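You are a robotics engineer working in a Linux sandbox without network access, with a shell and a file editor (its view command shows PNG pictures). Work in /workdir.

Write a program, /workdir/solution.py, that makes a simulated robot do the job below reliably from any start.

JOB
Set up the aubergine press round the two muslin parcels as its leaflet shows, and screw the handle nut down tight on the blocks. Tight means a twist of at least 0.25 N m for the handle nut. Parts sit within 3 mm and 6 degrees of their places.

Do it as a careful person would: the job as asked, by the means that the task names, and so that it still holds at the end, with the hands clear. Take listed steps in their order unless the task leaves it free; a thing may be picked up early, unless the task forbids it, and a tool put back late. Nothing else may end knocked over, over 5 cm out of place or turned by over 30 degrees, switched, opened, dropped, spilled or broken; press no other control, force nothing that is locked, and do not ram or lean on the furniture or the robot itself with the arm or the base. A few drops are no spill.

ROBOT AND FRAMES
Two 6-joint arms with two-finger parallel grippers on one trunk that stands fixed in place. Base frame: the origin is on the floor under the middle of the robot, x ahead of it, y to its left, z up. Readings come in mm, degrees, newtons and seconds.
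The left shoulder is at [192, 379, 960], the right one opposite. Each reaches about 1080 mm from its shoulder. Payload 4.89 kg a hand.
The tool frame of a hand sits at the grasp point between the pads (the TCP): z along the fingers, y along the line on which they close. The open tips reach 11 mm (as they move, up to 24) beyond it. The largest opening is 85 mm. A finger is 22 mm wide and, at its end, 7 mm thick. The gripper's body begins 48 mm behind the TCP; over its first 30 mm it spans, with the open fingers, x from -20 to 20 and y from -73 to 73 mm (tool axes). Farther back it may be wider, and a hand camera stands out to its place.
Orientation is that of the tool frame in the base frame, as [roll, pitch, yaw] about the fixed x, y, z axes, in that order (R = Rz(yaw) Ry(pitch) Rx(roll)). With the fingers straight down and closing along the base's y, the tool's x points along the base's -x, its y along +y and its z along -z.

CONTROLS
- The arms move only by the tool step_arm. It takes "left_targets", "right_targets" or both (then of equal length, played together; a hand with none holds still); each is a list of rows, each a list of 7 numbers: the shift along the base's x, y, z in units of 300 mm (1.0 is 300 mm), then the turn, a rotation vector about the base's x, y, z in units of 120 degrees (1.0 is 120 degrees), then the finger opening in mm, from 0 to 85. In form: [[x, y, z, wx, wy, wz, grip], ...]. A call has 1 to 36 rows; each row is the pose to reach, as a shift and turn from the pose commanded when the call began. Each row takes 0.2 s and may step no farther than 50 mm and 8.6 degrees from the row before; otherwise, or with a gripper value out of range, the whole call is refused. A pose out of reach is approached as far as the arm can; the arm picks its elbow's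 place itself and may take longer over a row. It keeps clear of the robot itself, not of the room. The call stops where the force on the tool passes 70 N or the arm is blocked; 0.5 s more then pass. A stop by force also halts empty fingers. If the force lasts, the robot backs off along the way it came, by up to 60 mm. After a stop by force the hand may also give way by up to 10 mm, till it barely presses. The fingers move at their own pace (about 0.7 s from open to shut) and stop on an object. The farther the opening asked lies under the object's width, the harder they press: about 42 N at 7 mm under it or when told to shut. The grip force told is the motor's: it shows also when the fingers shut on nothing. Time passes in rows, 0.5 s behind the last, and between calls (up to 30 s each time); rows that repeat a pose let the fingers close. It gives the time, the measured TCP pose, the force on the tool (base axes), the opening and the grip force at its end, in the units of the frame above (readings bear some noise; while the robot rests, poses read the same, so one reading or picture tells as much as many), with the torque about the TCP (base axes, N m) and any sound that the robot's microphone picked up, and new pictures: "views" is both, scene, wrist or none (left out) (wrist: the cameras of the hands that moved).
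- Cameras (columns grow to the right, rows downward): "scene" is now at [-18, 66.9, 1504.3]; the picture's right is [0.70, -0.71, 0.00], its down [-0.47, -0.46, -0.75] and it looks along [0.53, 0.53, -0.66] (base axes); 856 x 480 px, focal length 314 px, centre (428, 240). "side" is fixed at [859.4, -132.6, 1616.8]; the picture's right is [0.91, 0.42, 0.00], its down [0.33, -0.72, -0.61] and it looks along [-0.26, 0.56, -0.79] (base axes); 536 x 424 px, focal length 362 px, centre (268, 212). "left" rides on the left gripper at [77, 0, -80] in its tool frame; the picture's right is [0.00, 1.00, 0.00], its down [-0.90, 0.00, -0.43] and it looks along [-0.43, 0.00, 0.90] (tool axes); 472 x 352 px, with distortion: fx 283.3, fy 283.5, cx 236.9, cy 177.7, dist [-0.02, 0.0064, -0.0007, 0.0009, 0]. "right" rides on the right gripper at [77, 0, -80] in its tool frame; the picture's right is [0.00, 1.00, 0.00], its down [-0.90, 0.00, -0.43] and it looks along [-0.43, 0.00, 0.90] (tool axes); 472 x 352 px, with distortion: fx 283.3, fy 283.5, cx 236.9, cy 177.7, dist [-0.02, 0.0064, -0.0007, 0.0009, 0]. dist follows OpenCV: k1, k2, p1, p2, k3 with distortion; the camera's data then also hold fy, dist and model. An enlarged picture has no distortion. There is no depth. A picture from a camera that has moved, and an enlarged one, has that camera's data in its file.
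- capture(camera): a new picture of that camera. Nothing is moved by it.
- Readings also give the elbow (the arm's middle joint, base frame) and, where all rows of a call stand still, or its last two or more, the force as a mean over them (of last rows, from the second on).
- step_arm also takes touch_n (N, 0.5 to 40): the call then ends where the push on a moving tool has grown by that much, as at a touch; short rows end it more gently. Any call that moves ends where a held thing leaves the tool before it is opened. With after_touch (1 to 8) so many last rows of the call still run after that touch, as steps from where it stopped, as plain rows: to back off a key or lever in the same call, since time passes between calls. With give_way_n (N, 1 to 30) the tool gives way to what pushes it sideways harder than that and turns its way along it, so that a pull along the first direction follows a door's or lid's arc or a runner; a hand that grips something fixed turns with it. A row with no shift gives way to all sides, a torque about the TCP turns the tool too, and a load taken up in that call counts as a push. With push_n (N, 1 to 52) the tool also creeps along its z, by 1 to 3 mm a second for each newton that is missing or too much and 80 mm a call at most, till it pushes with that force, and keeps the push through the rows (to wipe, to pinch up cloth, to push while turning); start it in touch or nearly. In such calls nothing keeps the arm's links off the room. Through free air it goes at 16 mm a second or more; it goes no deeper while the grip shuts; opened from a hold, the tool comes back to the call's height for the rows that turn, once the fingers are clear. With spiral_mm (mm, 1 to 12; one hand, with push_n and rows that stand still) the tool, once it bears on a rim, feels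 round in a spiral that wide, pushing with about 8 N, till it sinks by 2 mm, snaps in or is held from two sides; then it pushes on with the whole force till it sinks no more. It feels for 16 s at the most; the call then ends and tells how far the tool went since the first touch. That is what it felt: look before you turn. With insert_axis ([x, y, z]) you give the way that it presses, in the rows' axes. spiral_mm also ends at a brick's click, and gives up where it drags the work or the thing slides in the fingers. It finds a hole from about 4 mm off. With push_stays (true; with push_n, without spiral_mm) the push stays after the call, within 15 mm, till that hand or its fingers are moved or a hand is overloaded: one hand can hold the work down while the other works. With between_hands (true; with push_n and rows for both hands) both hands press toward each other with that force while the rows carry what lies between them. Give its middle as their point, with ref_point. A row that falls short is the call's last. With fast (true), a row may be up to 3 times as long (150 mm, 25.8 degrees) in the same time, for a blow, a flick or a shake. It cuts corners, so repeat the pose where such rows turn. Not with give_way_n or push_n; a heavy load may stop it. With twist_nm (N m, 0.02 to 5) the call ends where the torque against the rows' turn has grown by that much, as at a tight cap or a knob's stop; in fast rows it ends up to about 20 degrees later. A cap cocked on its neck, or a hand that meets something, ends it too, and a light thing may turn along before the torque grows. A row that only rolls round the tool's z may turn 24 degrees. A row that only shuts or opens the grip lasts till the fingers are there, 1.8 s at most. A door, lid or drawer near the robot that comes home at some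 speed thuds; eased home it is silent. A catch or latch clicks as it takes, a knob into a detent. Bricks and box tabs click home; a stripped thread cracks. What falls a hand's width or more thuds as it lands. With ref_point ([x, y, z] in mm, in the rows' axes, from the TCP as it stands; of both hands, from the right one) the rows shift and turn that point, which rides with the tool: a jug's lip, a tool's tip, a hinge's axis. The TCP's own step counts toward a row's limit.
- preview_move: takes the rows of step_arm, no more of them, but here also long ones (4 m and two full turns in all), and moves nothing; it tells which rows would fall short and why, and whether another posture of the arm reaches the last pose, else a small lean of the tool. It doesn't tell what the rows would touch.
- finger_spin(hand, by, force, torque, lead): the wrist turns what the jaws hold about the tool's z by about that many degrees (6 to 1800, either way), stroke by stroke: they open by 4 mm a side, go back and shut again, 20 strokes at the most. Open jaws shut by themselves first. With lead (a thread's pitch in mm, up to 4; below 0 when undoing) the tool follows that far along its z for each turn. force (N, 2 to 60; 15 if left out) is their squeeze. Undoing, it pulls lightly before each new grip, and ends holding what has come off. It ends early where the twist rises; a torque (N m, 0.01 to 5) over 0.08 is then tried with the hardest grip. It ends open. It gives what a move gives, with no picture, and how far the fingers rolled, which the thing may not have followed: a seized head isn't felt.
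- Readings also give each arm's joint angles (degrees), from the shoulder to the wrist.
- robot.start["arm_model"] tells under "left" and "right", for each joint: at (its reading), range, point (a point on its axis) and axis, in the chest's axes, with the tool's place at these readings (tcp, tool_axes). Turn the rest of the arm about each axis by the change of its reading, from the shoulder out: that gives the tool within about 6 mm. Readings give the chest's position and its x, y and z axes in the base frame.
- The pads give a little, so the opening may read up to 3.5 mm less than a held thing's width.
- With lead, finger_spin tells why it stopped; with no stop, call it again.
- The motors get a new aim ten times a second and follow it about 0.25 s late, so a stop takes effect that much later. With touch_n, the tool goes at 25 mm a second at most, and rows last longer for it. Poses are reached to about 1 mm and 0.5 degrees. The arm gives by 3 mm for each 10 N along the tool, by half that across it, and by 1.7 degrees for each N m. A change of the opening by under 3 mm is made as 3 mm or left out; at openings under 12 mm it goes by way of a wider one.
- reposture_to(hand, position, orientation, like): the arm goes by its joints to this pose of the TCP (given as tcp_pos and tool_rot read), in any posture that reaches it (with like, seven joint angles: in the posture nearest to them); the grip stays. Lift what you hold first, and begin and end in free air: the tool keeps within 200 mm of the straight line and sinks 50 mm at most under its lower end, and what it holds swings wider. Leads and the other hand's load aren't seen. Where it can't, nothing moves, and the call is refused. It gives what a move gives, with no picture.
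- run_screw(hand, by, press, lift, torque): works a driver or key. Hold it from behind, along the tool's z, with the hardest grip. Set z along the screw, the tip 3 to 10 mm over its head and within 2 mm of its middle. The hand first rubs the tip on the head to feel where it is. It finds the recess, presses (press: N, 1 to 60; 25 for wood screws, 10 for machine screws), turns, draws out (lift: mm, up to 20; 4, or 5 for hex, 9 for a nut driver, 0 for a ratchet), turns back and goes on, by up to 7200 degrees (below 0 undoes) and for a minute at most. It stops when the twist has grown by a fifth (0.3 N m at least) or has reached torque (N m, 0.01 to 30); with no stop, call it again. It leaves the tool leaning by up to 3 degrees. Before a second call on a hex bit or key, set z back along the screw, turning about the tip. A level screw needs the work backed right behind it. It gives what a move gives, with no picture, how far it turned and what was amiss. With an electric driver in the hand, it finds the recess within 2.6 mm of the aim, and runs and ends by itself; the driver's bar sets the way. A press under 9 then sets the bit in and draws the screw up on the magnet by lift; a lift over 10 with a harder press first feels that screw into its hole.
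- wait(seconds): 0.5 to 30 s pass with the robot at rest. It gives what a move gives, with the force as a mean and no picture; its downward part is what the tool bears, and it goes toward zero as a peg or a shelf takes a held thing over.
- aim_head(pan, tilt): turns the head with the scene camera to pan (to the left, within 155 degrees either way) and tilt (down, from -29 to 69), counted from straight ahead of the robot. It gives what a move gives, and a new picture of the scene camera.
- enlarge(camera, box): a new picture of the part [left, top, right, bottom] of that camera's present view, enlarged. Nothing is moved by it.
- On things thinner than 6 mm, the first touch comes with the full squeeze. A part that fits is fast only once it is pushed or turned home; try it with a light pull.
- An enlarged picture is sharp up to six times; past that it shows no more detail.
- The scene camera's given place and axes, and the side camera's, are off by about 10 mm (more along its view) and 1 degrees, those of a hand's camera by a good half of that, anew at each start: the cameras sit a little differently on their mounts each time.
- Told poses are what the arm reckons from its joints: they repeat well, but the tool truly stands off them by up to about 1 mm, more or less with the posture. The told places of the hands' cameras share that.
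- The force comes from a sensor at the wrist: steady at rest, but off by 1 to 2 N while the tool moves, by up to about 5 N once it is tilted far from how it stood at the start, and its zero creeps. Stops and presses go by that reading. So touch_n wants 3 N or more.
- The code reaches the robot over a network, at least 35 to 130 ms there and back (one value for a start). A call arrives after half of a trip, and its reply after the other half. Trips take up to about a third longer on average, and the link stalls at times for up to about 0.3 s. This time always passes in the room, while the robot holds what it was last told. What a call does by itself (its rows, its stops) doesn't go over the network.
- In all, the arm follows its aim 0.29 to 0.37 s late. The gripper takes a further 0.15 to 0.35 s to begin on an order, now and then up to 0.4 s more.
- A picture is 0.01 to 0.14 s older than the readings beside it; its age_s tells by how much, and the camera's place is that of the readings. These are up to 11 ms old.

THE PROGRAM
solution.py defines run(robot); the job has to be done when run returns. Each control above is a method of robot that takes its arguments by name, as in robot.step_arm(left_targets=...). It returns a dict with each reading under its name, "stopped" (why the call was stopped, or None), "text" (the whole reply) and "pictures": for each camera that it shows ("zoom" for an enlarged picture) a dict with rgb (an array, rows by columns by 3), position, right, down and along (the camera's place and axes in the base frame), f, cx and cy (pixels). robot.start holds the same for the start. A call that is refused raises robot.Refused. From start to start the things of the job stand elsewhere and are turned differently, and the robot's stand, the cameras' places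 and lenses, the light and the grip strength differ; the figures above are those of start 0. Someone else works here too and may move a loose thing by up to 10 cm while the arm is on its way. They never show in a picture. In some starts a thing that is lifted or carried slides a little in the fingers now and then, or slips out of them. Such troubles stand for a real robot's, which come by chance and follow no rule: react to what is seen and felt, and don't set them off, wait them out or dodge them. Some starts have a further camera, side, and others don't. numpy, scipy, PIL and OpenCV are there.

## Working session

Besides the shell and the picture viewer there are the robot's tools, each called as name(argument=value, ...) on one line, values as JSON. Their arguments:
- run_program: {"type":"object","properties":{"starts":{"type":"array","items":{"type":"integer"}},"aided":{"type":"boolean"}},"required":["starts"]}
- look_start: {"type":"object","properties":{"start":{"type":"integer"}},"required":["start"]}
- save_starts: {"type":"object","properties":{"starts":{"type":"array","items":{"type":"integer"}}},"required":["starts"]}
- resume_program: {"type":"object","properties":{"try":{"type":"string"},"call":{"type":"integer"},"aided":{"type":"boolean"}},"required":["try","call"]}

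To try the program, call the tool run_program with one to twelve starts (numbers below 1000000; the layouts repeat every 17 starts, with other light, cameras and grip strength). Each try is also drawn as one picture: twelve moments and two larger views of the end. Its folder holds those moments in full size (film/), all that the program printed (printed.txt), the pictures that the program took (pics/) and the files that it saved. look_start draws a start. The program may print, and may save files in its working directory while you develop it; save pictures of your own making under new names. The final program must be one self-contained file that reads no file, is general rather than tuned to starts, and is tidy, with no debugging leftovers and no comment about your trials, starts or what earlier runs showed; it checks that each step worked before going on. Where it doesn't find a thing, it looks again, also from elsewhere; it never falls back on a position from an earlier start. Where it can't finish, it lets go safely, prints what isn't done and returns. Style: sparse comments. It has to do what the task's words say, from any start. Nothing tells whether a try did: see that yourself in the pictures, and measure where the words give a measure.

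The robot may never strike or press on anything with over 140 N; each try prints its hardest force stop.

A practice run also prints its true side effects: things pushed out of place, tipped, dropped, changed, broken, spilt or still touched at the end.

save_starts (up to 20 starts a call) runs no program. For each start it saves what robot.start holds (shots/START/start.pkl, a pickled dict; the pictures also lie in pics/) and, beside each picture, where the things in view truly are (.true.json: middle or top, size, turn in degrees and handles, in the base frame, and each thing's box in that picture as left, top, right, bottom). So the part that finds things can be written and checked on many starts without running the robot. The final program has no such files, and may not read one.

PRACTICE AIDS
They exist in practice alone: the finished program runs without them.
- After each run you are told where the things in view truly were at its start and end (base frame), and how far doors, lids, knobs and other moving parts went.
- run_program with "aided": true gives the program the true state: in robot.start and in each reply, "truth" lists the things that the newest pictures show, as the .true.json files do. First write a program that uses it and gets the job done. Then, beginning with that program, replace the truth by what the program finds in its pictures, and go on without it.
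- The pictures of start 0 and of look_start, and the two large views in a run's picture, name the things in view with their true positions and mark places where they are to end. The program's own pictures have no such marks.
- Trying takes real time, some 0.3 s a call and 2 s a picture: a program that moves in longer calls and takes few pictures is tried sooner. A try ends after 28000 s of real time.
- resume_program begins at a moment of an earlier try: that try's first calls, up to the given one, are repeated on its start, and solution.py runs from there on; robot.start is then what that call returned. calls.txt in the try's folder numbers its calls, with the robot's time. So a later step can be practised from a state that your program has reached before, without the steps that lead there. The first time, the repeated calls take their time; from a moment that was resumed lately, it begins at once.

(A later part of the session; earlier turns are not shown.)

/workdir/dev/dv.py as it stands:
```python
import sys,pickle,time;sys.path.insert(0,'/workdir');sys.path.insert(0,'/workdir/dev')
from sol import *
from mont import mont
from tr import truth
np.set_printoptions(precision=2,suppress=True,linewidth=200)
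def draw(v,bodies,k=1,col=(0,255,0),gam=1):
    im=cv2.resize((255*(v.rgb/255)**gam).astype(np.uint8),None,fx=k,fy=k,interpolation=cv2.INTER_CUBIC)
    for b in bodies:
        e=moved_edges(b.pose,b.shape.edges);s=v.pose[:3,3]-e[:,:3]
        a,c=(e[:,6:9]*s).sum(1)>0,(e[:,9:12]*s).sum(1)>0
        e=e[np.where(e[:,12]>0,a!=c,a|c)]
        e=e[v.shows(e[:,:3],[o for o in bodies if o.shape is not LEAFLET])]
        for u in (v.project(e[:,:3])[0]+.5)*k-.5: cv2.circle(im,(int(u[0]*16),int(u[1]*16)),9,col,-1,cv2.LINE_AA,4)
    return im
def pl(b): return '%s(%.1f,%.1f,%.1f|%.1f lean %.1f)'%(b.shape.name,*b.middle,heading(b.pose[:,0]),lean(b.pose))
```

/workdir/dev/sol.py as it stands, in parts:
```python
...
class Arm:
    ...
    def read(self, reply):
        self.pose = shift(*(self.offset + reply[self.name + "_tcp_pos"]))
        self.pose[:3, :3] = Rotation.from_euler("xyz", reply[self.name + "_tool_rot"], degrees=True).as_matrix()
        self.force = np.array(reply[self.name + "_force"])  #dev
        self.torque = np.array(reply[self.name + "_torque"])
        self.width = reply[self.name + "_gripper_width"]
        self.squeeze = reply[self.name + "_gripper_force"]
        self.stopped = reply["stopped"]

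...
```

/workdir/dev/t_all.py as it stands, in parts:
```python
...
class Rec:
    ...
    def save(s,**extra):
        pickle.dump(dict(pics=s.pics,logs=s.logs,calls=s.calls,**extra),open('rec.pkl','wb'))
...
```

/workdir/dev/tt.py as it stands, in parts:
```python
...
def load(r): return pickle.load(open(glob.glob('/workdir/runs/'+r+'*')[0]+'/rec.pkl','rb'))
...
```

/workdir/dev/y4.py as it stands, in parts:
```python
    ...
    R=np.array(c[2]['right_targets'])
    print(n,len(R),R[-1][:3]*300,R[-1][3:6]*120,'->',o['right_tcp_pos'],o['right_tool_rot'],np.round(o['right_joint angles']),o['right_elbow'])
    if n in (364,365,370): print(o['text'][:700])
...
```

```bash
cd /workdir; cat src/b_vision.py src/c_search.py
```

```text
# ---------------------------------------------------------------- pictures

CAMERA = shift(77, 0, -80) @ turn(y=-25.5) @ turn(z=90)
HAND_PICTURE, HAND_FOCAL = np.array([472, 352]), 283.0


def camera_pose(picture):
    axes = np.array([picture["right"], picture["down"], picture["along"]]).T
    pose = shift(*picture["position"])
    pose[:3, :3] = Rotation.from_matrix(axes).as_matrix()
    return pose


def sample(image, pixels):
    flat = pixels.reshape(-1, pixels.shape[-2], 2).astype(np.float32)
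    values = cv2.remap(image, flat, None, cv2.INTER_LINEAR, borderMode=cv2.BORDER_REPLICATE)
    return values.reshape(pixels.shape[:-1] + image.shape[2:])


class View:
    """A picture with its camera; mount is how far that sits off its told place, cast the table's colour in it."""

    def __init__(self, picture, mount=np.eye(4), opening=None, cast=(-12, 10)):
        rgb, self.cast = picture["rgb"], cast
        self.f, self.centre = picture["f"], np.array([picture["cx"], picture["cy"]]) - 0.5
        if "dist" in picture:
            ideal = np.array([[self.f, 0, self.centre[0]], [0, self.f, self.centre[1]], [0, 0, 1]])
            lens = ideal.copy()
            lens[1, 1] = picture["fy"]
            rgb = cv2.undistort(rgb, lens, np.array(picture["dist"], float), None, ideal)
        self.rgb = cv2.GaussianBlur(rgb.astype(np.float32), (0, 0), 0.7)
        self.tone = 100 * np.sqrt(self.rgb / 255)
        self.size = np.array(rgb.shape[1::-1])
        self.told = camera_pose(picture)
        self.pose = self.told @ mount
        self.tool = self.told @ inv(CAMERA)
        self.screens = [] if opening is None else [Body(gripper(round(opening)).fingers, self.tool)]

    def project(self, points):
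        local = apply(inv(self.pose), points)
        depth = np.maximum(local[..., 2], 1.0)
        return local[..., :2] / depth[..., None] * self.f + self.centre, depth

    def frames(self, points):
        pixels, _ = self.project(points)
        return ((pixels > 4) & (pixels < self.size - 5)).all(-1)

    @cached_property
    def lines(self):
        """The direction of the picture's edges, as complex numbers of twice their angle."""
        square = ((cv2.Sobel(self.tone, -1, 0, 1) - 1j * cv2.Sobel(self.tone, -1, 1, 0)) ** 2).sum(-1) / 64
        return square / (abs(square) + 6)

    def chroma(self, points):
        rgb = sample(self.rgb, self.project(points)[0]) + 1
        return 100 * np.log(rgb[..., ::2] / rgb[..., 1:2])

    def matches(self, points, tint):
        """From 0 to 1: how well the colours at the points agree with a tint."""
        spread = 8 + 0.004 * (tint[0] - 25) ** 2, 8
        return np.exp(-(((self.chroma(points) - self.cast - tint) / spread) ** 2).sum(-1) / 4) * self.frames(points)

    def shows(self, points, bodies=()):
        seen = self.frames(points)
        eye = self.pose[:3, 3]
        for body in [*bodies, *self.screens]:
            rays = points - eye
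            off = norm(np.cross(rays, body.middle - eye), axis=1) / norm(rays, axis=1)
            close = seen & (off < body.shape.radius)
            if close.any():
                local = inv(body.pose)
                seen[close] = ~body.shape.hides(apply(local, points[close]), apply(local, eye))
        return seen


def facing(edges, eye):
    """Which edge samples make a line for this eye, and the directions across them."""
    sight = eye - edges[:, :3]
    a, b = (edges[:, 6:9] * sight).sum(1) > 0, (edges[:, 9:12] * sight).sum(1) > 0
    across = np.cross(sight, edges[:, 3:6])
    return np.where(edges[:, 12] > 0, a != b, a | b) & (norm(across, axis=1) > 0.2 * norm(sight, axis=1)), across


def find_edges(view, body, others, window):
    """Looks across each visible edge of the body for the picture's edge.

    Gives the offsets in mm, their derivatives by the body's twist, and the contrasts.
    """
    edges = moved_edges(body.pose, body.shape.edges)
    keep, across = facing(edges, view.pose[:3, 3])
    keep[keep] = view.shows(edges[keep, :3], [body, *others])
    if not keep.any():
        return np.zeros(0), np.zeros((0, 6)), np.zeros(0)
    points, across = edges[keep, :3], across[keep] / norm(across[keep], axis=1)[:, None]
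    pixels, depth = view.project(points)
    along = view.project(points + edges[keep, 3:6])[0] - pixels
    along /= norm(along, axis=1)[:, None]
    normal = along[:, ::-1] * (-1, 1)
    scale = ((view.project(points + across)[0] - pixels) * normal).sum(1)
    reach = max(1.5, window * view.f / np.median(depth))
    steps = np.arange(-np.ceil(reach) - 1, np.ceil(reach) + 1.1, 0.5)
    comb = pixels[:, None] + steps[None, :, None] * normal[:, None]
    profile = sum(sample(view.tone, comb + k * along[:, None]) for k in (-2, 0, 2)) / 3
    slope = norm(profile[:, 2:] - profile[:, :-2], axis=2)
    left, middle, right = slope[:, :-2], slope[:, 1:-1], slope[:, 2:]
    merit = ((middle > left) & (middle >= right)) * np.sqrt(middle) * np.exp(-(steps[2:-2] / reach) ** 2)
    best = np.arange(len(points)), merit.argmax(1)
    fine = (left - right)[best] / np.minimum((left - 2 * middle + right)[best], -1e-6)
    offsets = (steps[2:-2][best[1]] + 0.25 * np.clip(fine, -1, 1)) / scale
    local = across @ body.pose[:3, :3]
    jacobian = np.c_[local, np.radians(np.cross(body.shape.edges[keep, :3], local))]
    return offsets, jacobian, middle[best] * (merit[best] > 0)


def normal_equations(view, body, others, window):
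    offsets, jacobian, contrast = find_edges(view, body, others, window)
    weights = np.clip(contrast / 4, 0, 1) ** 2 / (1 + (2.5 * offsets / window) ** 2) ** 2
    return jacobian.T * weights @ jacobian, jacobian.T * weights @ offsets


def on_level(body, spread=3.0, yaw=5.0, height=0.02, tilt=0.002):
    """How far a body may be off when it rests on a level surface, as a matrix of twists."""
    return np.kron(np.eye(2), body.pose[:3, :3].T) @ np.diag([spread, spread, height, tilt, tilt, yaw])


def anyhow(body, spread=3.0, angle=5.0):
    """How far a body may be off when it lies at any slant, as a matrix of twists about its middle."""
    freedom = np.diag([spread] * 3 + [angle] * 3)
    freedom[:3, 3:] = np.radians(angle) * np.cross(body.shape.middle, np.eye(3)).T
    return freedom


def in_fingers(body, tool, slide=3.0, swing=3.0):
    """How far a body may be off between a tool's pads, as a matrix of twists."""
    local = inv(body.pose) @ tool
    x, y, z = local[:3, :3].T
    pivot = local[:3, 3] + 15 * z
    slides = [np.r_[axis * size, 0, 0, 0] for axis, size in ((x, slide), (y, 1.0), (z, slide))]
    turns = [np.r_[np.radians(np.cross(pivot, axis)), axis] * size for axis, size in ((x, 0.2), (y, swing), (z, 0.5))]
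    return np.array(slides + turns).T


def play(view, body):
    """How far a distant view may have a body off the place where other views have it."""
    return np.clip((norm(body.middle - view.pose[:3, 3]) - 260) / 80, 0, 2)


def fit(body, views, freedom, others=(), windows=(3, 2, 1.5, 1, 1)):
    """Moves the body, within its freedom, until its edges lie on those in the views."""
    own = np.eye(len(views)) * (len(views) > 1)
    freedoms = [np.c_[freedom, np.kron(row, np.eye(6, 3)) * 0.5 * play(view, body)] for view, row in zip(views, own)]
    start, x = body.pose, np.zeros(freedoms[0].shape[1])
    for window in np.repeat(windows, 2):
        matrix, vector = np.eye(len(x)), -x
        for view, free in zip(views, freedoms):
            a, b = normal_equations(view, Body(body.shape, start @ twist(free @ x)), others, window)
            matrix, vector = matrix + free.T @ a @ free, vector + free.T @ b
        x = x + np.linalg.solve(matrix, vector)
    body.pose = start @ twist(freedom @ x[:freedom.shape[1]])


def support(body, views, others=()):
    """The share of the body's visible edges that the views bear out."""
    hits = total = 0
    for view in views:
        offsets, jacobian, contrast = find_edges(view, body, others, 2.5)
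        slack = max(0.7, 0.7 * norm(body.middle - view.pose[:3, 3]) / view.f)
        shifts = play(view, body) * np.vstack([(0, 0), arc(0.33, 6), arc(0.67, 12), arc(1, 16)])
        errors = offsets - shifts @ view.pose[:3, :2].T @ body.pose[:3, :3] @ jacobian[:, :3].T
        hits += ((abs(errors) < slack) @ np.clip(contrast / 3, 0, 1)).max()
        total += len(offsets)
    return hits / max(total, 30)


def best_fit(tries, views, freedom, others=(), windows=(3, 2, 1.5, 1), favour=0.04):
    """Fits each of the bodies, and gives the best support with its body; the first one is favoured."""
    for body in tries:
        fit(body, views, freedom(body), others, windows)
    merits = [support(body, views, others) for body in tries]
    best = np.argmax([merits[0] + favour, *merits[1:]])
    return merits[best], tries[best]


def slipped(body, tool, view, slides, others=()):
    """The pose of a held body that has plainly slid down or swung between the pads, or None."""
    pads, closing = shift(*apply(tool, (0, 0, 15))), tool[:3, 1]

    def moved(slide, swing):
        return shift(z=-slide) @ pads @ turn(*closing * swing) @ inv(pads) @ body.pose

    def merit(slide, swing):
        tried = Body(body.shape, moved(slide, swing))
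        offsets, jacobian, contrast = find_edges(view, tried, others, 2.0)
        weights = (1 - (jacobian[:, :3] @ (closing @ tried.pose[:3, :3])) ** 2) ** 2
        hits = np.clip(contrast / 3, 0, 1) * np.exp(-(offsets / 0.9) ** 2)
        return weights @ hits / (weights.sum() + 1) - 0.008 * abs(swing)

    merits = {move: merit(*move) for move in product(slides, np.arange(-9, 10, 1.5))}
    best = max(merits, key=merits.get)
    still = max(merit(slide, swing) for slide in (-1, 0, 1) for swing in (-0.7, 0, 0.7))
    slipped.info = best, merits[best], still  #dev
    return moved(*best) if merits[best] > max(0.45, still + 0.12) else None


# ---------------------------------------------------------------- finding things

def ground(centre, half, step, z):
    axis = np.arange(-half, half + step / 2, step)
    x, y = np.meshgrid(axis + centre[0], axis + centre[1])
    return np.dstack([x, y, np.full_like(x, z)])


def overlay(image, points, weights, step):
    """For each cell of a grid, the weighted sum of the image at the points round it."""
    cells = np.round(points[:, :2] / step).astype(int)
    half = abs(cells).max()
    kernel = np.zeros((2 * half + 1, 2 * half + 1), np.float32)
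    np.add.at(kernel, (cells[:, 1] + half, cells[:, 0] + half), weights)
    return cv2.filter2D(image.astype(np.float32), -1, kernel, borderType=cv2.BORDER_CONSTANT)


def edge_field(views, grid, step):
    """The direction of the pictures' edges on a level grid, as complex numbers of twice their angle."""
    total, count = 0, 0
    for view in views:
        tone = sample(view.tone, view.project(grid)[0])
        square = ((cv2.Sobel(tone, -1, 0, 1) - 1j * cv2.Sobel(tone, -1, 1, 0)) ** 2).sum(-1) / (8 * step) ** 2
        framed = view.frames(grid)
        total, count = total + framed * square / (abs(square) + 2), count + framed
    return gaussian_filter(total / np.maximum(count, 1), 0.7)


def from_above(shape, rest):
    """The edges and the top face that a shape shows from straight above."""
    eye = 3000 * UP
    edges = moved_edges(rest, shape.edges)
    edges = edges[facing(edges, eye)[0] & ~shape.hides(apply(inv(rest), edges[:, :3]), apply(inv(rest), eye))]
    heights = np.arange(0.5, min(Body(shape, rest).heights[1], 110), 2.0)
    cells = np.stack([ground((0, 0), 90, 3, z).reshape(-1, 3) for z in heights], 1)
    inside = Body(shape, rest).distance(cells.reshape(-1, 3)).reshape(cells.shape[:2]) < -0.2
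    tops = np.c_[cells[:, 0, :2], (inside * heights).max(1)]
    return edges, tops[inside.any(1)]


def search(shape, views, centre, half, floor=TRAY, rest=np.eye(4), count=4, step=1.5):
    """The likeliest poses of a shape that rests on a level floor, by its outline and colour."""
    edges, face = from_above(shape, rest)
    levels = np.round(edges[:, 2] / 6)
    fields = {k: edge_field(views, ground(centre, half, step, floor + edges[levels == k, 2].mean()), step)
              for k in np.unique(levels) if (levels == k).mean() > 0.08}
    grid = ground(centre, half, step, floor + np.median(face[:, 2]))
    colour = sum(v.matches(grid, shape.tint) for v in views) / np.maximum(sum(v.frames(grid) for v in views), 1)
    yaws = np.arange(0, shape.period, min(9.0, 240 / shape.radius))
    scores = []
    for yaw in yaws:
        turned = moved_edges(turn(z=yaw), edges)
        along = (turned[:, 3] + 1j * turned[:, 4]) ** 2 / len(edges)
        lines = sum(overlay(part(field), turned[levels == k], part(along[levels == k]), step)
                    for k, field in fields.items() for part in (np.real, np.imag))
        scores.append(lines * overlay(colour, apply(turn(z=yaw), face), 1 / len(face), step))
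    best, which = np.max(scores, 0), np.argmax(scores, 0)
    peaks = np.argwhere((best == maximum_filter(best, 9)) & (best > 0.06))
    peaks = sorted(map(tuple, peaks), key=lambda cell: -best[cell])[:count]
    return [Body(shape, at(*grid[cell][:2], floor, yaws[which[cell]]) @ rest) for cell in peaks]


def tumble(shape, views, centre, half, others):
    """The likeliest poses of a shape that lies anyhow, by a random search that narrows down."""
    random = np.random.default_rng()
    grid = np.stack([ground(centre, half + shape.radius / 2, 5, z) for z in np.arange(TABLE, TABLE + 175, 5)], 2)
    cells = grid.reshape(-1, 3)
    free = np.pad(np.ones(np.subtract(grid.shape[:3], (2, 2, 1)), bool), ((1, 1), (1, 1), (0, 1))).ravel()
    free &= np.min([body.distance(cells) for body in others], axis=0) > -3
    shown = [view.shows(cells, others) for view in views]
    tinted = sum(seen * view.matches(grid.reshape(len(grid), -1, 3), shape.tint).ravel()
                 for view, seen in zip(views, shown))
    free &= sum(view.frames(cells) for view in views) > 1
    tinted = free * (tinted / np.maximum(sum(shown), 2)) ** 2 + 1e-9
    edges = shape.edges[::len(shape.edges) // 250 + 1]

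    def cell(points):
        index = np.round((points - cells[0]) / 5).astype(int)
        return np.ravel_multi_index(np.moveaxis(index[..., [1, 0, 2]], -1, 0), grid.shape[:3], mode="clip")

    def placed(poses, points):
        return points @ poses[:, :3, :3].transpose(0, 2, 1) + poses[:, None, :3, 3]

    def colour(poses):
        inside = placed(poses, shape.core)
        above = inside[..., 2].min(1) > TABLE - 2
        return np.sqrt(tinted[cell(inside)]).mean(1) * free[cell(inside)].mean(1) ** 3 * above

    def outlines(poses, fields):
        points, ends, hits, total = placed(poses, edges[:, :3]), placed(poses, edges[:, :3] + edges[:, 3:6]), 0, 0
        for view, seen, field in zip(views, shown, fields):
            sight = placed(inv(poses), view.pose[None, :3, 3]) - edges[:, :3]
            a, b = (sight * edges[:, 6:9]).sum(-1) > 0, (sight * edges[:, 9:12]).sum(-1) > 0
            visible = np.where(edges[:, 12] > 0, a != b, a | b) & seen[cell(points)]
            pixels = view.project(points)[0]
            along = np.exp(-2j * np.angle((view.project(ends)[0] - pixels) @ (1, 1j)))
            hits += (visible * (sample(field, pixels) @ (1, 1j) * along).real).sum(1)
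            total += visible.sum(1)
        return hits / (total + 0.3 * total.mean() + 1)

    def about_middle(places, turns):
        poses = np.tile(np.eye(4), (len(places), 1, 1))
        poses[:, :3, :3], poses[:, :3, 3] = turns.as_matrix(), places + shape.middle - turns.apply(shape.middle)
        return poses

    def best(poses, merits, count):
        """The best poses, but not too many from any one place."""
        places, taken, chosen = placed(poses, shape.middle[None])[:, 0, :2] // 40, Counter(), []
        for k in np.argsort(-merits):
            taken[tuple(places[k])] += 1
            if taken[tuple(places[k])] <= count / 8:
                chosen.append(k)
            if len(chosen) == count:
                break
        return poses[chosen]

    places = cells[random.choice(len(cells), 150000, p=tinted / tinted.sum())]
    turns = Rotation.from_quat(random.normal(size=(len(places), 4)))
    places = places - turns.apply(random.choice(shape.core, len(places)) - shape.middle)
    poses = about_middle(places - shape.middle, turns)
    poses = best(poses, np.concatenate([colour(part) for part in np.split(poses, 10)]), 12000)
    blurs = [0.7 * view.f / norm(view.pose[:3, 3] - np.r_[centre[:2], TABLE]) for view in views]
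    rounds = (600, 1, 4), (400, 15, 4), (250, 20, 3), (150, 30, 2.5), (80, 40, 2), (40, 60, 1.4), (24, 80, 1)
    for count, brood, step in rounds:
        fields = [gaussian_filter(view.lines, step * blur) for view, blur in zip(views, blurs)]
        fields = [np.dstack([field.real, field.imag]).astype(np.float32) for field in fields]
        steps = (random.normal(size=(len(poses), brood, 6)) * step * (np.arange(brood) > 0)[:, None]).reshape(-1, 6)
        moves = about_middle(0.7 * steps[:, :3], Rotation.from_rotvec(0.025 * steps[:, 3:]))
        tries = np.repeat(poses, brood, 0) @ moves
        merits = np.concatenate([colour(part) * outlines(part, fields) for part in np.array_split(tries, 6)])
        merits = merits.reshape(-1, brood)
        poses = best(tries[np.arange(len(poses)) * brood + merits.argmax(1)], merits.max(1), count)
    return [Body(shape, pose) for pose in poses]


def likeness(body, views, others=()):
    """From 0 to 1: how well a body's edges and colour agree with the views."""
    place = shift(*body.middle[:2], body.heights[0])
    face = apply(place, from_above(body.shape, inv(place) @ body.pose)[1])
    shown = [face[view.shows(face, others)] for view in views]
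    colour = sum(view.matches(points, body.shape.tint).sum() for view, points in zip(views, shown) if len(points))
    return colour / max(sum(map(len, shown)), 1) * support(body, views, others)


def turn_right_side_up(parcel, views):
    """Turns a parcel's model over if the purple underside shows where it has the top."""
    face, purple = np.c_[0.6 * segment(43.2, 7.6, 9.7) + (0, 10), np.zeros(19)], 0.0
    for view, (height, side) in product(views, ((0, -1), (51.9, 1))):
        points = apply(parcel.pose, face + height * UP)
        sight = view.pose[:3, 3] - points[0]
        if side * sight @ parcel.pose[:3, 2] > 0:
            purple += (np.median((view.chroma(points) - view.cast).sum(1)) - 9) * sight @ parcel.pose[:3, 2]
    if purple > 0:
        parcel.pose = parcel.pose @ shift(z=51.9) @ turn(y=180)


def bare_table(points, views, bodies=()):
    """For each point, how many views show bare table there and how many something else."""
    shown = np.array([v.shows(points, bodies) for v in views])
    plain = np.array([norm(v.chroma(points) - v.cast, axis=1) < 20 for v in views])
    return (shown & plain).sum(0), (shown & ~plain).sum(0)


def settle(body, views, others=()):
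    """Puts a body down on the table or on a tray, whichever lies round it."""
    low = body.heights[0]
    grid = ground(body.middle, body.shape.radius + 8, 3, low + 1).reshape(-1, 3)
    table, tray = bare_table(grid[abs(body.distance(grid) - 5) < 2.5], views, [body, *others])
    body.pose = raised(body.pose, (TABLE if table.sum() > 0.8 * tray.sum() else TRAY) - low)


def colours(view, points):
    """Hue, saturation and value at the points' places in the view; all zero outside it."""
    pixels, _ = view.project(points)
    hsv = cv2.cvtColor(sample(view.rgb, pixels).reshape(-1, 1, 3) / 255, cv2.COLOR_RGB2HSV)
    inside = ((pixels >= 0) & (pixels <= view.size - 1)).all(-1)
    hue, saturation, value = np.moveaxis(hsv.reshape(points.shape) * inside[..., None], -1, 0)
    return wrap(hue), saturation, value


def is_red(view, points):
    hue, saturation, _ = colours(view, points)
    return (abs(hue + 5) < 15) & (saturation > 0.22)


def spot_pan(view, centre, half):
    """The middle of the best red disc of the pan's size, or None."""
    step = max(1.5, half / 250)
    grid = ground(centre, half, step, TABLE + PLATFORM)
    radius = norm(ground((0, 0), 110, step, 0), axis=2)
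    disc, ring = radius < 86, (radius > 88) & (radius < 110)
    kernel = (disc / disc.sum() - ring / ring.sum()).astype(np.float32)
    score = cv2.filter2D(is_red(view, grid).astype(np.float32), -1, kernel, borderType=cv2.BORDER_CONSTANT)
    return grid.reshape(-1, 3)[score.argmax(), :2] if score.max() > 0.5 else None


def spot_outline(views, shade, rim, frames, offsets):
    """The pose, in one of the frames and at one of the offsets, with a brighter shade inside a rim than outside it."""
    images, offsets = [shade(view.rgb + 5) for view in views], offsets.reshape(-1, 1, 3)
    best, found = 0.45, None
    for frame in frames:
        inner, outer = (apply(frame, offsets + rim(margin)) for margin in (-8, 8))
        ratios = [sample(image, view.project(inner)[0]) / sample(image, view.project(outer)[0])
                  for view, image in zip(views, images)]
        framed = np.array([view.frames(inner) for view in views])
        score = (np.tanh(4 * np.log(ratios)) * framed).sum((0, 2)) / np.maximum(framed.sum((0, 2)), inner.shape[1])
        if score.max() > best:
            best, found = score.max(), frame @ shift(*offsets[score.argmax(), 0])
    return found


def spot_table(view, pan):
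    """The table is bluer than what lies before it and beside it."""
    def rim(margin):
        points = [(x, -FRONT - 5 - 3 * margin, 0) for x in np.linspace(-600, 600, 20)]
        return points + [(side * (HALF_WIDTH + 2 * margin), y, 0) for side in (-1, 1) for y in range(-150, 300, 50)]
    frames = [at(*pan, TABLE, heading(pan) - 90 + yaw) for yaw in range(-42, 43, 2)]
    return spot_outline([view], lambda rgb: rgb[..., 2] / rgb[..., 0], rim, frames, ground((0, 0), 180, 5, 0))


def spot_leaflet(views, table):
    """The leaflet is a pale sheet that leans back on the table's far half."""
    def rim(margin):
        points = [(x, -margin) for x in np.linspace(-195, 195, 14)]
        points += [(side * (210 + margin), s) for side in (-1, 1) for s in np.linspace(20, 280, 7)]
        return [(x, 0.5 * s, 0.866 * s) for x, s in points]
    frames = [table @ turn(z=yaw) for yaw in range(-16, 17)]
    return spot_outline(views, lambda rgb: rgb[..., 0], rim, frames, ground((0, 240), 120, 3, 0))


def spot_tray(shape, views, near, others):
    """A tray is browner than the table round it."""
    a, b, _ = shape.corners.max(0)

    def rim(margin):
        return ([(x, side * (b + margin / 2), 8) for side in (-1, 1) for x in np.linspace(20 - a, a - 20, 8)]
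                + [(side * (a + margin / 2), y, 8) for side in (-1, 1) for y in np.linspace(20 - b, b - 20, 8)])
    frames = [near @ turn(z=yaw) for yaw in range(-20, 21, 2)]
    pose = spot_outline(views, lambda rgb: rgb[..., 0] / rgb[..., 2], rim, frames, ground((0, 0), 112, 4, 0))
    if pose is None:
        return None
    tray = Body(shape, pose)
    fit(tray, views, on_level(tray), others, (5, 4, 3, 2, 1.5))
    return tray if support(tray, views, others) > 0.45 else None


def sight_pan(view, near):
    """The pan as a camera that may sit askew has it, but for eighths of a turn; None if it isn't there."""
    centre = spot_pan(view, near, 190)
    if centre is None:
        return None
    tries = [pan for z in (-12, -6, 0, 6, 12) for pan in search(PAN, [view], centre, 120, TABLE + z, count=1)]
    for pan in tries:
        fit(pan, [view], np.diag([5, 5, 8, 1, 1, 2]), windows=(2, 1.5, 1, 0.8))
    pan = max(tries, key=lambda p: support(p, [view]), default=None)
    return pan if pan and support(pan, [view]) > 0.72 else None


def turn_to_spout(sightings):
    """Turns the sighted pans by eighths to the yaw that has red at the spout's place and a rib across."""
    first = heading(sightings[0][1].pose[:, 0])
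    merit = np.zeros(8)
    for view, pan in sightings:
        pan.pose = pan.pose @ turn(z=45 * round(wrap(first - heading(pan.pose[:, 0])) / 45))
        for k in range(8):
            turned = Body(PAN, pan.pose @ turn(z=45 * k))
            merit[k] += is_red(view, apply(turned.pose, SPOUT)).mean() + 8 * support(turned, [view])
    for _, pan in sightings:
        pan.pose = pan.pose @ turn(z=45 * merit.argmax())


def solve_mount(sightings):
    """The hand camera's mount and the pan's pose from several sightings; None if they disagree."""
    turn_to_spout(sightings)
    terms = []
    for view, pan in sightings:
        fit(pan, [view], np.diag([2, 2, 2, 0.5, 0.5, 1]), windows=(1, 0.8))
        spread = inv(normal_equations(view, pan, (), 0.8)[0]) + np.diag([0.25, 0.25, 0.25, 0.08, 0.08, 0.08]) ** 2
        terms.append((view.told, inv(view.pose) @ pan.pose, np.linalg.cholesky(inv(spread)).T))

    def errors(x):
        pose = inv(at(x[6], x[7], TABLE, x[8]))
        return np.concatenate([w @ untwist(pose @ told @ twist(x[:6]) @ seen) for told, seen, w in terms]
                              + [x[:6] / [6, 6, 6, 0.6, 0.6, 0.6]])

    x = np.r_[np.zeros(6), pan.pose[:2, 3], heading(pan.pose[:, 0])]
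    x = least_squares(errors, least_squares(errors, x).x, loss="cauchy", f_scale=2).x
    if abs(errors(x)).max() > 8:
        return None
    return twist(x[:6]), at(x[6], x[7], TABLE, x[8])


def table_colour(sightings):
    ring = np.vstack([prism(arc(radius), 0, 0) for radius in (100, 110, 120)])
    return np.median(np.vstack([v.chroma(apply(p.pose, ring))[v.shows(apply(p.pose, ring), [p])]
                                for v, p in sightings]), axis=0)
```

View /workdir/m0.png

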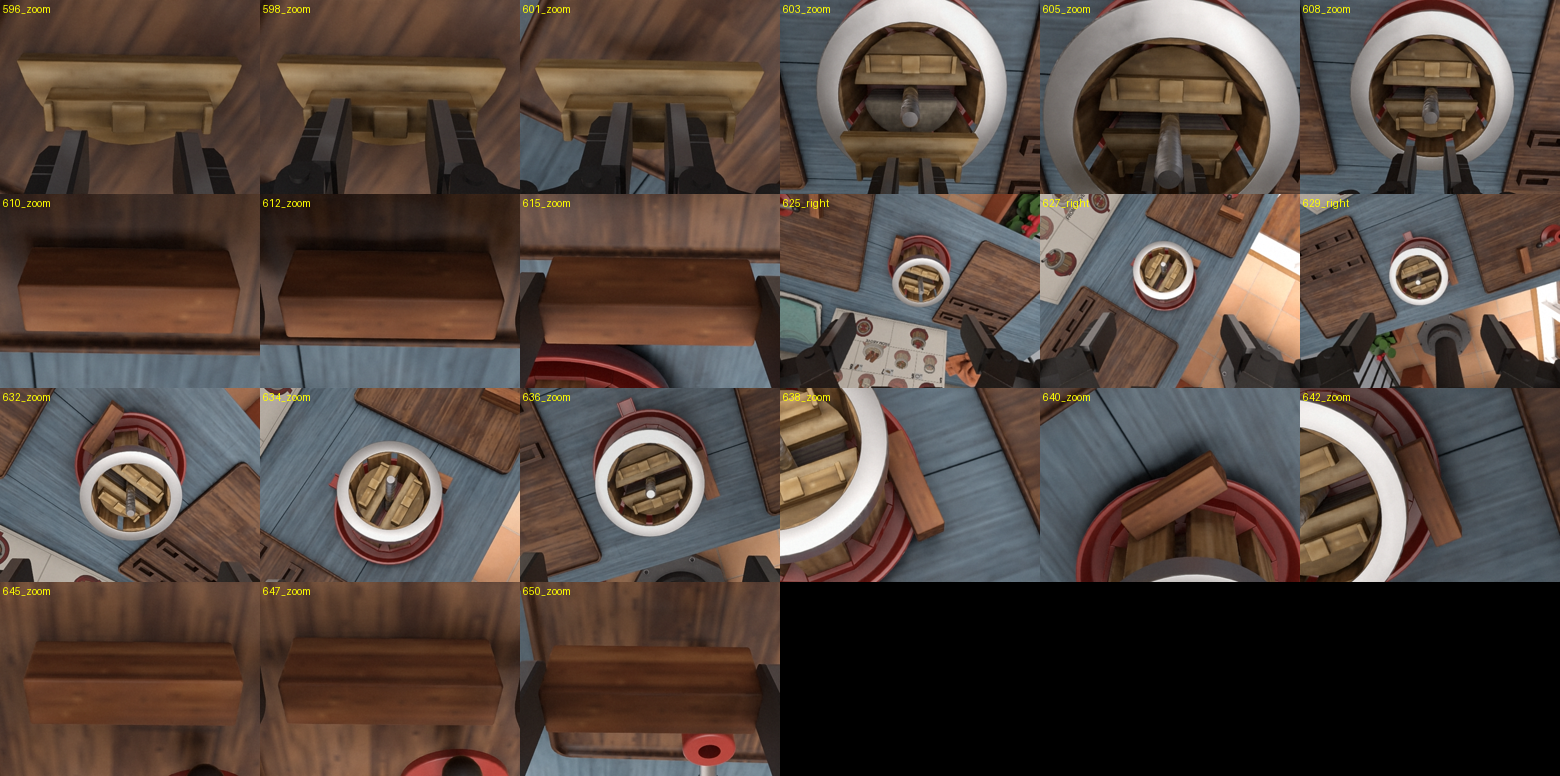

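```bash
cd /workdir/dev; cat mp.py; cat mont.py | head -30; ls ../runs/051_start59/v06[0-4]*; cat tt.py
```

```text
import sys,glob,os
from PIL import Image,ImageDraw
r,a,b=sys.argv[1],int(sys.argv[2]),int(sys.argv[3]); st=int(sys.argv[4]) if len(sys.argv)>4 else 1
F=sorted((int(os.path.basename(f).split('_')[0]),f) for f in glob.glob(f'/workdir/runs/{r}/pics/*.png'))
F=[x for x in F if a<=x[0]<=b][::st][:30]
W,H,n=260,194,6
im=Image.new('RGB',(W*n,H*((len(F)+n-1)//n)))
for i,(k,f) in enumerate(F):
    t=Image.open(f).convert('RGB').resize((W,H)); ImageDraw.Draw(t).text((3,3),os.path.basename(f)[:-4],fill=(255,255,0)); im.paste(t,(i%n*W,i//n*H))
im.save('/workdir/m0.png')
import numpy as np, cv2
from PIL import Image
def mont(ims,cols,out='/workdir/m0.png',scale=1):
    ims=[np.asarray(i) for i in ims]
    ims=[np.dstack([i]*3) if i.ndim==2 else i for i in ims]
    h=max(i.shape[0] for i in ims);w=max(i.shape[1] for i in ims)
    rows=-(-len(ims)//cols);W=np.zeros((rows*h,cols*w,3),np.uint8)
    for k,i in enumerate(ims): W[k//cols*h:k//cols*h+i.shape[0],k%cols*w:k%cols*w+i.shape[1]]=i[...,:3]
    if scale!=1: W=cv2.resize(W,None,fx=scale,fy=scale,interpolation=cv2.INTER_AREA if scale<1 else cv2.INTER_CUBIC)
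    Image.fromarray(W).save(out)
../runs/051_start59/v0602_pan.jpg
../runs/051_start59/v0602_placed.jpg
../runs/051_start59/v0605_look.jpg
../runs/051_start59/v0607_look.jpg
../runs/051_start59/v0610_hold.jpg
../runs/051_start59/v0612_hold.jpg
../runs/051_start59/v0612_pan.jpg
../runs/051_start59/v0614_pan.jpg
../runs/051_start59/v0614_seat.jpg
../runs/051_start59/v0616_hold.jpg
../runs/051_start59/v0616_pan.jpg
../runs/051_start59/v0618_pan.jpg
../runs/051_start59/v0618_seat.jpg
../runs/051_start59/v0620_hold.jpg
../runs/051_start59/v0620_pan.jpg
../runs/051_start59/v0622_pan.jpg
../runs/051_start59/v0622_seat.jpg
../runs/051_start59/v0629_hold.jpg
../runs/051_start59/v0638_find_pan.jpg
../runs/051_start59/v0644_pan.jpg
../runs/051_start59/v0644_review.jpg
# estimate vs truth for logged bodies
from dv import *
import glob
SH={s.name:s for s in (PAN,ROOM,LEAFLET,STAVE,HOOP,PARCEL,BOARD,BLOCK,NUT)}
N={'stave':'basket stave','hoop':'steel hoop','parcel':'muslin parcel','half board':'half board','block':'pressing block','handle nut':'handle nut','pan':'red press pan'}
def load(r): return pickle.load(open(glob.glob('/workdir/runs/'+r+'*')[0]+'/rec.pkl','rb'))
def view(D,L):
    p=D['pics'][L['pic']]; m,c=D['arms'][p['cam']]; return View(p['pic'],m,p['w'],c)
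def tru(D,L,b):
    T=[t for t in D['pics'][L['pic']]['truth'] or [] if t['name']==N[b.shape.name]]
    return min(T,key=lambda t:norm(t['centre']-b.middle),default=None)
if __name__=='__main__':
    D=load(sys.argv[1])
    for L in D['logs']:
        if int(sys.argv[2])<=L['n']<=int(sys.argv[3]) and L['tag']!='pan':
            n,P=L['bodies'][0]; b=Body(SH[n],P); t=tru(D,L,b)
            if t: print(L['n'],L['tag'],n,'est-true',(b.middle-t['centre'])@P[:3,:3],'lean %.1f true %d'%(lean(P),t['tilt']),'yaw %.1f'%wrap(heading(P[:,0])-t['yaw'],180))
```

```bash
cd /workdir/dev; cat > mo.py <<'E'
import sys,glob,os
from PIL import Image,ImageDraw
r=sys.argv[1]
F=[]
for a in sys.argv[2:]:
    F+=sorted(glob.glob(f'/workdir/runs/{r}/v{a}*.jpg'))
W,H,n=400,298,4
im=Image.new('RGB',(W*n,H*((len(F)+n-1)//n)))
for i,f in enumerate(F):
    t=Image.open(f).convert('RGB').resize((W,H)); ImageDraw.Draw(t).text((3,3),os.path.basename(f)[:-4],fill=(255,255,0)); im.paste(t,(i%n*W,i//n*H))
im.save('/workdir/m0.png')
E
python3 mo.py 051_start59 0602_pl 0612_pan 0614_pan 0616_pan 0618_pan 0622_pan 0644_pan 0644_rev; python3 - <<'E'
import sys; sys.path.insert(0,'.')
from tt import *
D=load('051_start59')
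for p in D['pics']:
    if p['n'] in (602,612,614,616,618,622,640,644) and p['truth']:
        print(p['n'],[(t['name'][:5],np.round(t['centre'],1).tolist(),t['tilt']) for t in p['truth'] if t['name'] in('steel hoop','pressing block','half board')])
E
```

```text
602 [('steel', [771.0, -113.0, 845.0], 0), ('half ', [743.0, -115.0, 831.0], 0), ('press', [744.0, -187.0, 779.0], 2), ('half ', [797.0, -113.0, 831.0], 0), ('press', [771.0, -131.0, 852.0], 0)]
612 [('steel', [769.0, -92.0, 832.0], 47), ('half ', [745.0, -118.0, 831.0], 0), ('press', [771.0, -91.0, 888.0], 0), ('half ', [796.0, -116.0, 831.0], 0), ('press', [772.0, -134.0, 852.0], 0)]
614 [('steel', [769.0, -93.0, 832.0], 46), ('half ', [745.0, -118.0, 831.0], 0), ('press', [771.0, -98.0, 868.0], 0), ('half ', [795.0, -116.0, 831.0], 0), ('press', [772.0, -134.0, 852.0], 0)]
616 [('steel', [769.0, -92.0, 832.0], 47), ('half ', [745.0, -118.0, 831.0], 0), ('press', [770.0, -98.0, 880.0], 0), ('half ', [796.0, -116.0, 831.0], 0), ('press', [772.0, -134.0, 852.0], 0)]
618 [('steel', [769.0, -92.0, 832.0], 47), ('half ', [745.0, -118.0, 831.0], 0), ('press', [771.0, -98.0, 880.0], 0), ('half ', [796.0, -116.0, 831.0], 0), ('press', [772.0, -134.0, 852.0], 0)]
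622 [('steel', [769.0, -92.0, 832.0], 47), ('half ', [745.0, -118.0, 831.0], 0), ('press', [770.0, -98.0, 880.0], 0), ('half ', [796.0, -116.0, 831.0], 0), ('press', [772.0, -134.0, 852.0], 0)]
640 [('steel', [769.0, -92.0, 832.0], 47), ('half ', [745.0, -118.0, 831.0], 0), ('press', [898.0, -198.0, 752.0], 0), ('half ', [796.0, -116.0, 831.0], 0), ('press', [772.0, -134.0, 852.0], 0)]
644 [('steel', [769.0, -92.0, 832.0], 47), ('half ', [745.0, -118.0, 831.0], 0), ('press', [898.0, -198.0, 752.0], 0), ('half ', [796.0, -116.0, 831.0], 0), ('press', [772.0, -134.0, 852.0], 0)]
```

View /workdir/m0.png

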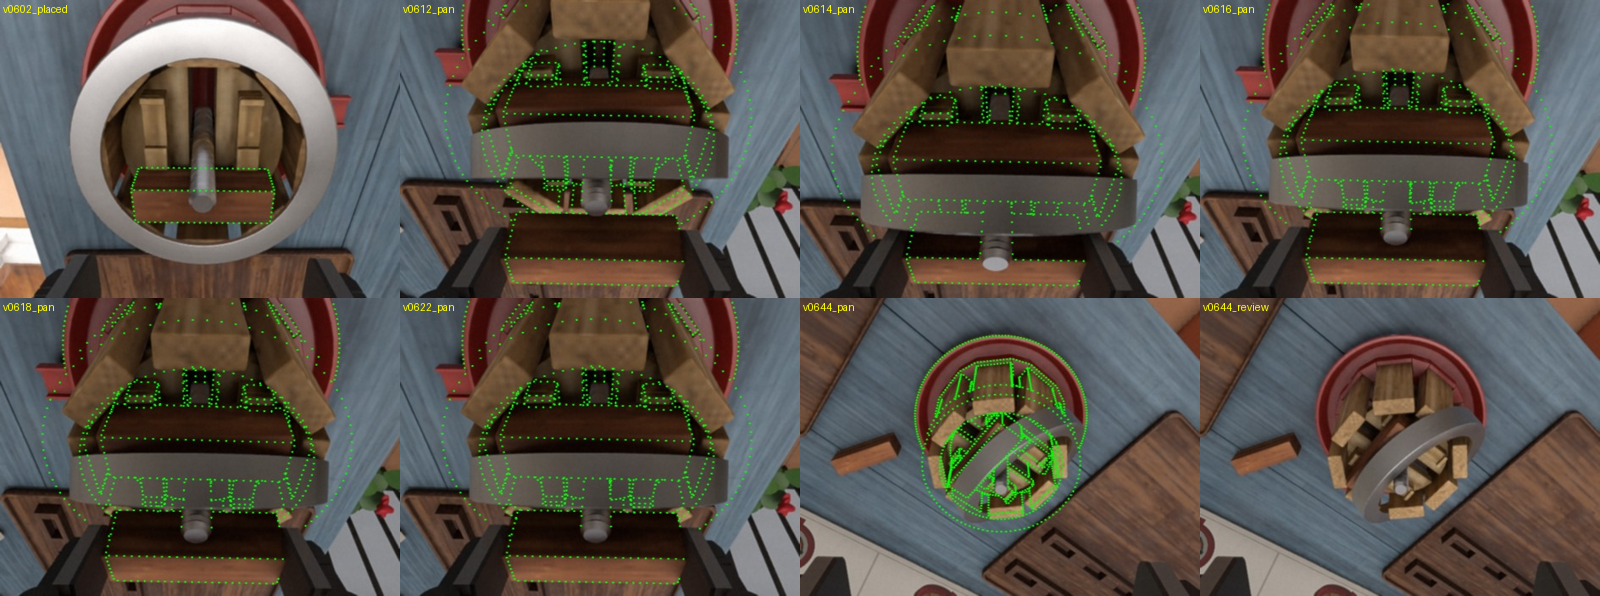

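```bash
cd /workdir/dev; python3 - <<'E'
import sys; sys.path.insert(0,'.')
from tt import *
D=load('051_start59')
C={c[0]:c for c in D['calls']}
for n in (757,774,792,809,827,970,988,1026):
    c=C[n]; k=[a for a in c[2] if 'targets' in a][0]; h=k.split('_')[0]
    prev=[C[m] for m in range(n-1,n-5,-1) if h+'_tcp_pos' in C[m][3]][0]
    r=np.array(c[2][k]); p0=np.array(prev[3][h+'_tcp_pos'])
    print(n,h,len(r),p0,p0+r[-1,:3]*300,c[3][h+'_tcp_pos'],c[3][h+'_tool_rot'],c[3][h+'_joint angles'])
    print('   ',c[3]['text'][:420].replace('\n',' | '))
E
awk '$1>=748 && $1<=810' ../runs/051_start59/log.txt | cut -c1-160
```

```text
757 right 28 [ 894.9 -203.4  828.9] [ 770.37 -131.08  902.79] [773.2, -135.7, 909.1] [179.4, 10.9, 90.8] [15.1, 44.3, 0.0, 62.7, 104.8, 100.7, 104.4]
    time: 1917.3 | left_tcp_pos: [527.6, 378.8, 1080.4] | left_tool_rot: [179.9, 0.1, 175.1] | left_force: [1.4, 0.6, 0.6] | left_mean force: [1.71, 0.64, 0.6] | left_torque: [-0.12, 0.26, 0.02] | left_gripper_width: 84.2 | left_gripper_force: 0.1 | left_joint angles: [-11.5, -5.0, 0.0, 104.0, 99.1, 90.1, -16.5] | left_elbow: [25.0, 406.2, 1383.0] | right_tcp_pos: [773.2, -135.7, 909.1] | right_tool_rot: [179.4, 10.9, 90.8] | right_force: [6.0,
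774 right 16 [719.1  81.9 834.2] [ 770.71 -132.51  902.93] [772.4, -135.1, 911.7] [-178.6, -10.3, -89.3] [15.0, 43.6, 0.0, 63.7, 106.0, 100.3, -75.7]
    time: 1952.9 | left_tcp_pos: [527.8, 379.1, 1080.5] | left_tool_rot: [179.9, 0.1, 175.1] | left_force: [1.7, 0.9, 1.2] | left_mean force: [1.89, 0.86, 1.18] | left_torque: [-0.16, 0.29, 0.0] | left_gripper_width: 84.2 | left_gripper_force: 0.1 | left_joint angles: [-11.5, -5.0, 0.0, 104.0, 99.1, 90.1, -16.5] | left_elbow: [25.0, 406.2, 1383.0] | right_tcp_pos: [772.4, -135.1, 911.7] | right_tool_rot: [-178.6, -10.3, -89.3] | right_force: [6
792 right 32 [718.8  71.  834.5] [ 770.52 -132.14  903.54] [772.4, -135.3, 911.7] [-179.3, -10.6, -89.3] [15.1, 44.0, 0.0, 62.8, 104.8, 100.5, -75.6]
    time: 1993.9 | left_tcp_pos: [527.6, 379.1, 1080.5] | left_tool_rot: [179.9, 0.1, 175.1] | left_force: [1.9, 1.0, 0.6] | left_mean force: [1.79, 0.92, 0.77] | left_torque: [-0.16, 0.3, 0.0] | left_gripper_width: 84.2 | left_gripper_force: 0.1 | left_joint angles: [-11.6, -5.0, 0.0, 104.0, 99.1, 90.1, -16.5] | left_elbow: [25.0, 406.2, 1383.0] | right_tcp_pos: [772.4, -135.3, 911.7] | right_tool_rot: [-179.3, -10.6, -89.3] | right_force: [4.
809 right 16 [698.2  67.2 842.9] [ 749.54 -138.86  910.98] [751.5, -139.0, 921.5] [179.8, 1.3, -178.6] [11.8, 37.9, 0.0, 72.2, 111.4, 90.1, 10.4]
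    time: 2028.7 | left_tcp_pos: [527.3, 379.3, 1080.4] | left_tool_rot: [179.9, 0.1, 175.1] | left_force: [1.5, 1.0, 1.2] | left_mean force: [1.7, 0.82, 0.89] | left_torque: [-0.16, 0.27, 0.01] | left_gripper_width: 84.2 | left_gripper_force: 0.0 | left_joint angles: [-11.5, -5.0, 0.0, 104.0, 99.1, 90.1, -16.5] | left_elbow: [25.0, 406.2, 1383.0] | right_tcp_pos: [751.5, -139.0, 921.5] | right_tool_rot: [179.8, 1.3, -178.6] | right_force: [3.1
827 right 12 [849.8 -89.3 927. ] [ 771.28 -131.77  902.57] [773.6, -135.4, 911.8] [178.7, 10.3, 90.5] [15.0, 43.8, 0.0, 63.2, 105.6, 100.3, 104.5]
    time: 2070.6 | left_tcp_pos: [527.4, 379.0, 1080.4] | left_tool_rot: [179.9, 0.1, 175.1] | left_force: [2.0, 0.0, 0.7] | left_mean force: [1.93, 0.06, 0.64] | left_torque: [-0.03, 0.32, 0.02] | left_gripper_width: 84.2 | left_gripper_force: 0.0 | left_joint angles: [-11.5, -5.0, 0.0, 104.0, 99.1, 90.1, -16.5] | left_elbow: [25.0, 406.2, 1383.0] | right_tcp_pos: [773.6, -135.4, 911.8] | right_tool_rot: [178.7, 10.3, 90.5] | right_force: [6.9
970 right 15 [ 756.  -314.9  832.5] [ 770.25 -128.75  902.5 ] [771.2, -132.1, 907.5] [179.6, 21.1, 90.9] [18.3, 47.4, 0.0, 57.8, 99.1, 110.2, 108.4]
    time: 2397.7 | left_tcp_pos: [527.5, 379.5, 1080.0] | left_tool_rot: [179.9, 0.2, 175.1] | left_force: [1.9, 0.8, 0.0] | left_mean force: [1.79, 0.92, 0.18] | left_torque: [-0.14, 0.3, 0.01] | left_gripper_width: 84.2 | left_gripper_force: 0.1 | left_joint angles: [-11.7, -5.1, 0.0, 104.2, 99.3, 90.0, -16.6] | left_elbow: [24.0, 405.0, 1383.0] | right_tcp_pos: [771.2, -132.1, 907.5] | right_tool_rot: [179.6, 21.1, 90.9] | right_force: [-0.9
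988 left 19 [747.7 133.  833. ] [ 769.98 -129.15  901.87] [770.2, -129.7, 912.3] [179.9, 20.5, 91.6] [24.2, 56.1, 0.0, 44.9, 110.4, 71.7, -62.6]
    time: 2439.6 | left_tcp_pos: [770.2, -129.7, 912.3] | left_tool_rot: [179.9, 20.5, 91.6] | left_force: [0.5, 0.0, 18.7] | left_mean force: [1.0, 0.26, 17.02] | left_torque: [-0.17, 0.54, -0.07] | left_gripper_width: 71.9 | left_gripper_force: 43.4 | left_joint angles: [24.2, 56.1, 0.0, 44.9, 110.4, 71.7, -62.6] | left_elbow: [379.1, 269.1, 1197.2] | right_tcp_pos: [485.4, -618.2, 1079.8] | right_tool_rot: [-179.8, 0.1, 155.3] | right_force:
1026 left 25 [756.6 130.  833.9] [ 769.74 -137.39  902.63] [769.9, -137.4, 913.0] [-179.9, -20.0, -88.6] [24.8, 57.1, 0.0, 42.8, 109.1, 72.2, 117.7]
    time: 2529.1 | left_tcp_pos: [769.9, -137.4, 913.0] | left_tool_rot: [-179.9, -20.0, -88.6] | left_force: [1.1, 0.6, 18.9] | left_mean force: [1.22, 0.86, 17.07] | left_torque: [-0.04, 0.57, -0.06] | left_gripper_width: 71.9 | left_gripper_force: 43.2 | left_joint angles: [24.8, 57.1, 0.0, 42.8, 109.1, 72.2, 117.7] | left_elbow: [380.9, 264.1, 1191.1] | right_tcp_pos: [485.9, -617.4, 1080.4] | right_tool_rot: [-179.6, -0.1, 155.0] | right_f
 748 1888s examine block(686.3,-493.5,752.6|-151.5 lean 86.2) 0.35 block(709.4,-511.9,766.6|-18.9 lean 76.8) 0.48 0.28
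 748 1888s === ck 13
 748 1888s plan 13 block(898.7,-198.4,751.4|60.5 lean 0.0) right 10.00 72 85 2.27 direct
 751 1903s look block(898.6,-198.0,751.4|60.6 lean 0.0) [-0.08  0.36  0.  ] 1.00
 752 1906s down [ 0.47  0.03  0.08  0.05 -0.3   0.28] [-0.2  0.   0.3] None
 753 1906s look block(899.1,-197.1,751.4|60.7 lean 0.0) [0.52 0.9  0.  ] 0.99
 754 1908s grip 71.90 42.80 [-0.9  1.   0.1]
 756 1910s hold [ 0.02 -0.09  0.03 -0.   -0.03  0.01] 0.94 71.90 [-0.  -1.5] 0.86 0.85
 757 1917s TROUBLE the right arm didn't arrive (None)
 763 1930s hold [ 0.07 -0.1   0.1  -0.01 -0.03  0.05] 0.77 71.90 [-0.  -4.5] 0.73 0.79
 764 1935s set_down [-0.   -0.38 -0.08 -0.21 -0.26 -0.08] [-0.3 -0.3  0.8] stopped in row 20 (right
 766 1938s === ck 13
 766 1938s plan 13 block(716.2,76.7,757.0|60.0 lean 0.0) right 10.00 72 85 2.35 direct
 768 1940s look block(715.5,76.1,757.0|59.6 lean 0.0) [-0.66 -0.57 -0.  ] 0.96
 769 1943s down [ 0.39 -0.63  0.01 -0.2  -0.2  -0.01] [ 0.7  0.7 -1.4] None
 770 1943s look block(715.9,76.3,757.0|59.6 lean 0.0) [ 0.34  0.2  -0.  ] 0.97
 771 1946s grip 71.90 43.30 [ 0.2  0.7 -0.8]
 773 1948s hold [-0.   -0.65 -0.05 -0.01 -0.07 -0.04] 0.97 71.90 [-0.  -1.5] 0.91 0.92
 774 1953s TROUBLE the right arm didn't arrive (None)
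 780 1962s hold [ 0.02  0.   -0.03 -0.   -0.07 -0.02] 0.99 71.90 [-0.05  0.  ] 0.94 0.95
 781 1967s set_down [ 0.39 -0.12 -0.12 -0.01 -0.15  0.14] [ 1.   0.7 -0.1] stopped in row 20 (right
 783 1971s === ck 13
 783 1971s plan 13 block(715.8,77.3,757.0|120.0 lean 0.0) right 10.00 72 85 2.27 direct
 786 1978s look block(716.0,76.5,757.0|120.2 lean 0.0) [ 0.27 -0.79 -0.  ] 1.00
 787 1981s down [-0.02 -0.06 -0.03 -0.19 -0.3  -0.05] [-0.9  0.7  0.3] None
 788 1981s look block(716.4,76.4,757.0|120.3 lean 0.0) [ 0.32 -0.11 -0.  ] 1.00
 789 1984s grip 71.90 42.70 [-1.2 -0.2  0.9]
 791 1985s hold [-0.01  0.21 -0.05 -0.    0.1   0.  ] 0.99 71.90 [-0.  -1.5] 0.94 0.96
 792 1994s TROUBLE the right arm didn't arrive (None)
 798 2004s hold [-0.01  0.01 -0.03  0.    0.06 -0.05] 1.00 71.90 [-0.05  0.  ] 0.96 0.97
 799 2008s set_down [-0.44  0.72  0.27  0.    0.06 -0.12] [0.7 0.9 0. ] stopped in row 20 (right
 801 2012s === ck 13
 801 2012s plan 13 block(716.3,77.6,757.0|-60.0 lean 0.0) right 0.00 20 36 2.95 direct
 803 2016s look block(716.6,76.9,757.0|-60.2 lean 0.0) [ 0.36 -0.75 -0.  ] 0.94
 804 2019s down [-0.26  0.09  0.31 -0.2  -0.3   0.14] [-1.   0.8  0.1] None
 805 2019s look block(716.8,77.1,757.0|-60.1 lean 0.0) [ 0.18  0.18 -0.  ] 0.96
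 806 2022s grip 20.10 44.30 [-0.8  0.6  0.1]
 808 2024s hold [-0.02  0.05  0.04  0.05  0.   -0.08] 0.95 20.10 [-0.  0.] 0.86 0.89
 809 2029s TROUBLE the right arm didn't arrive (None)
```

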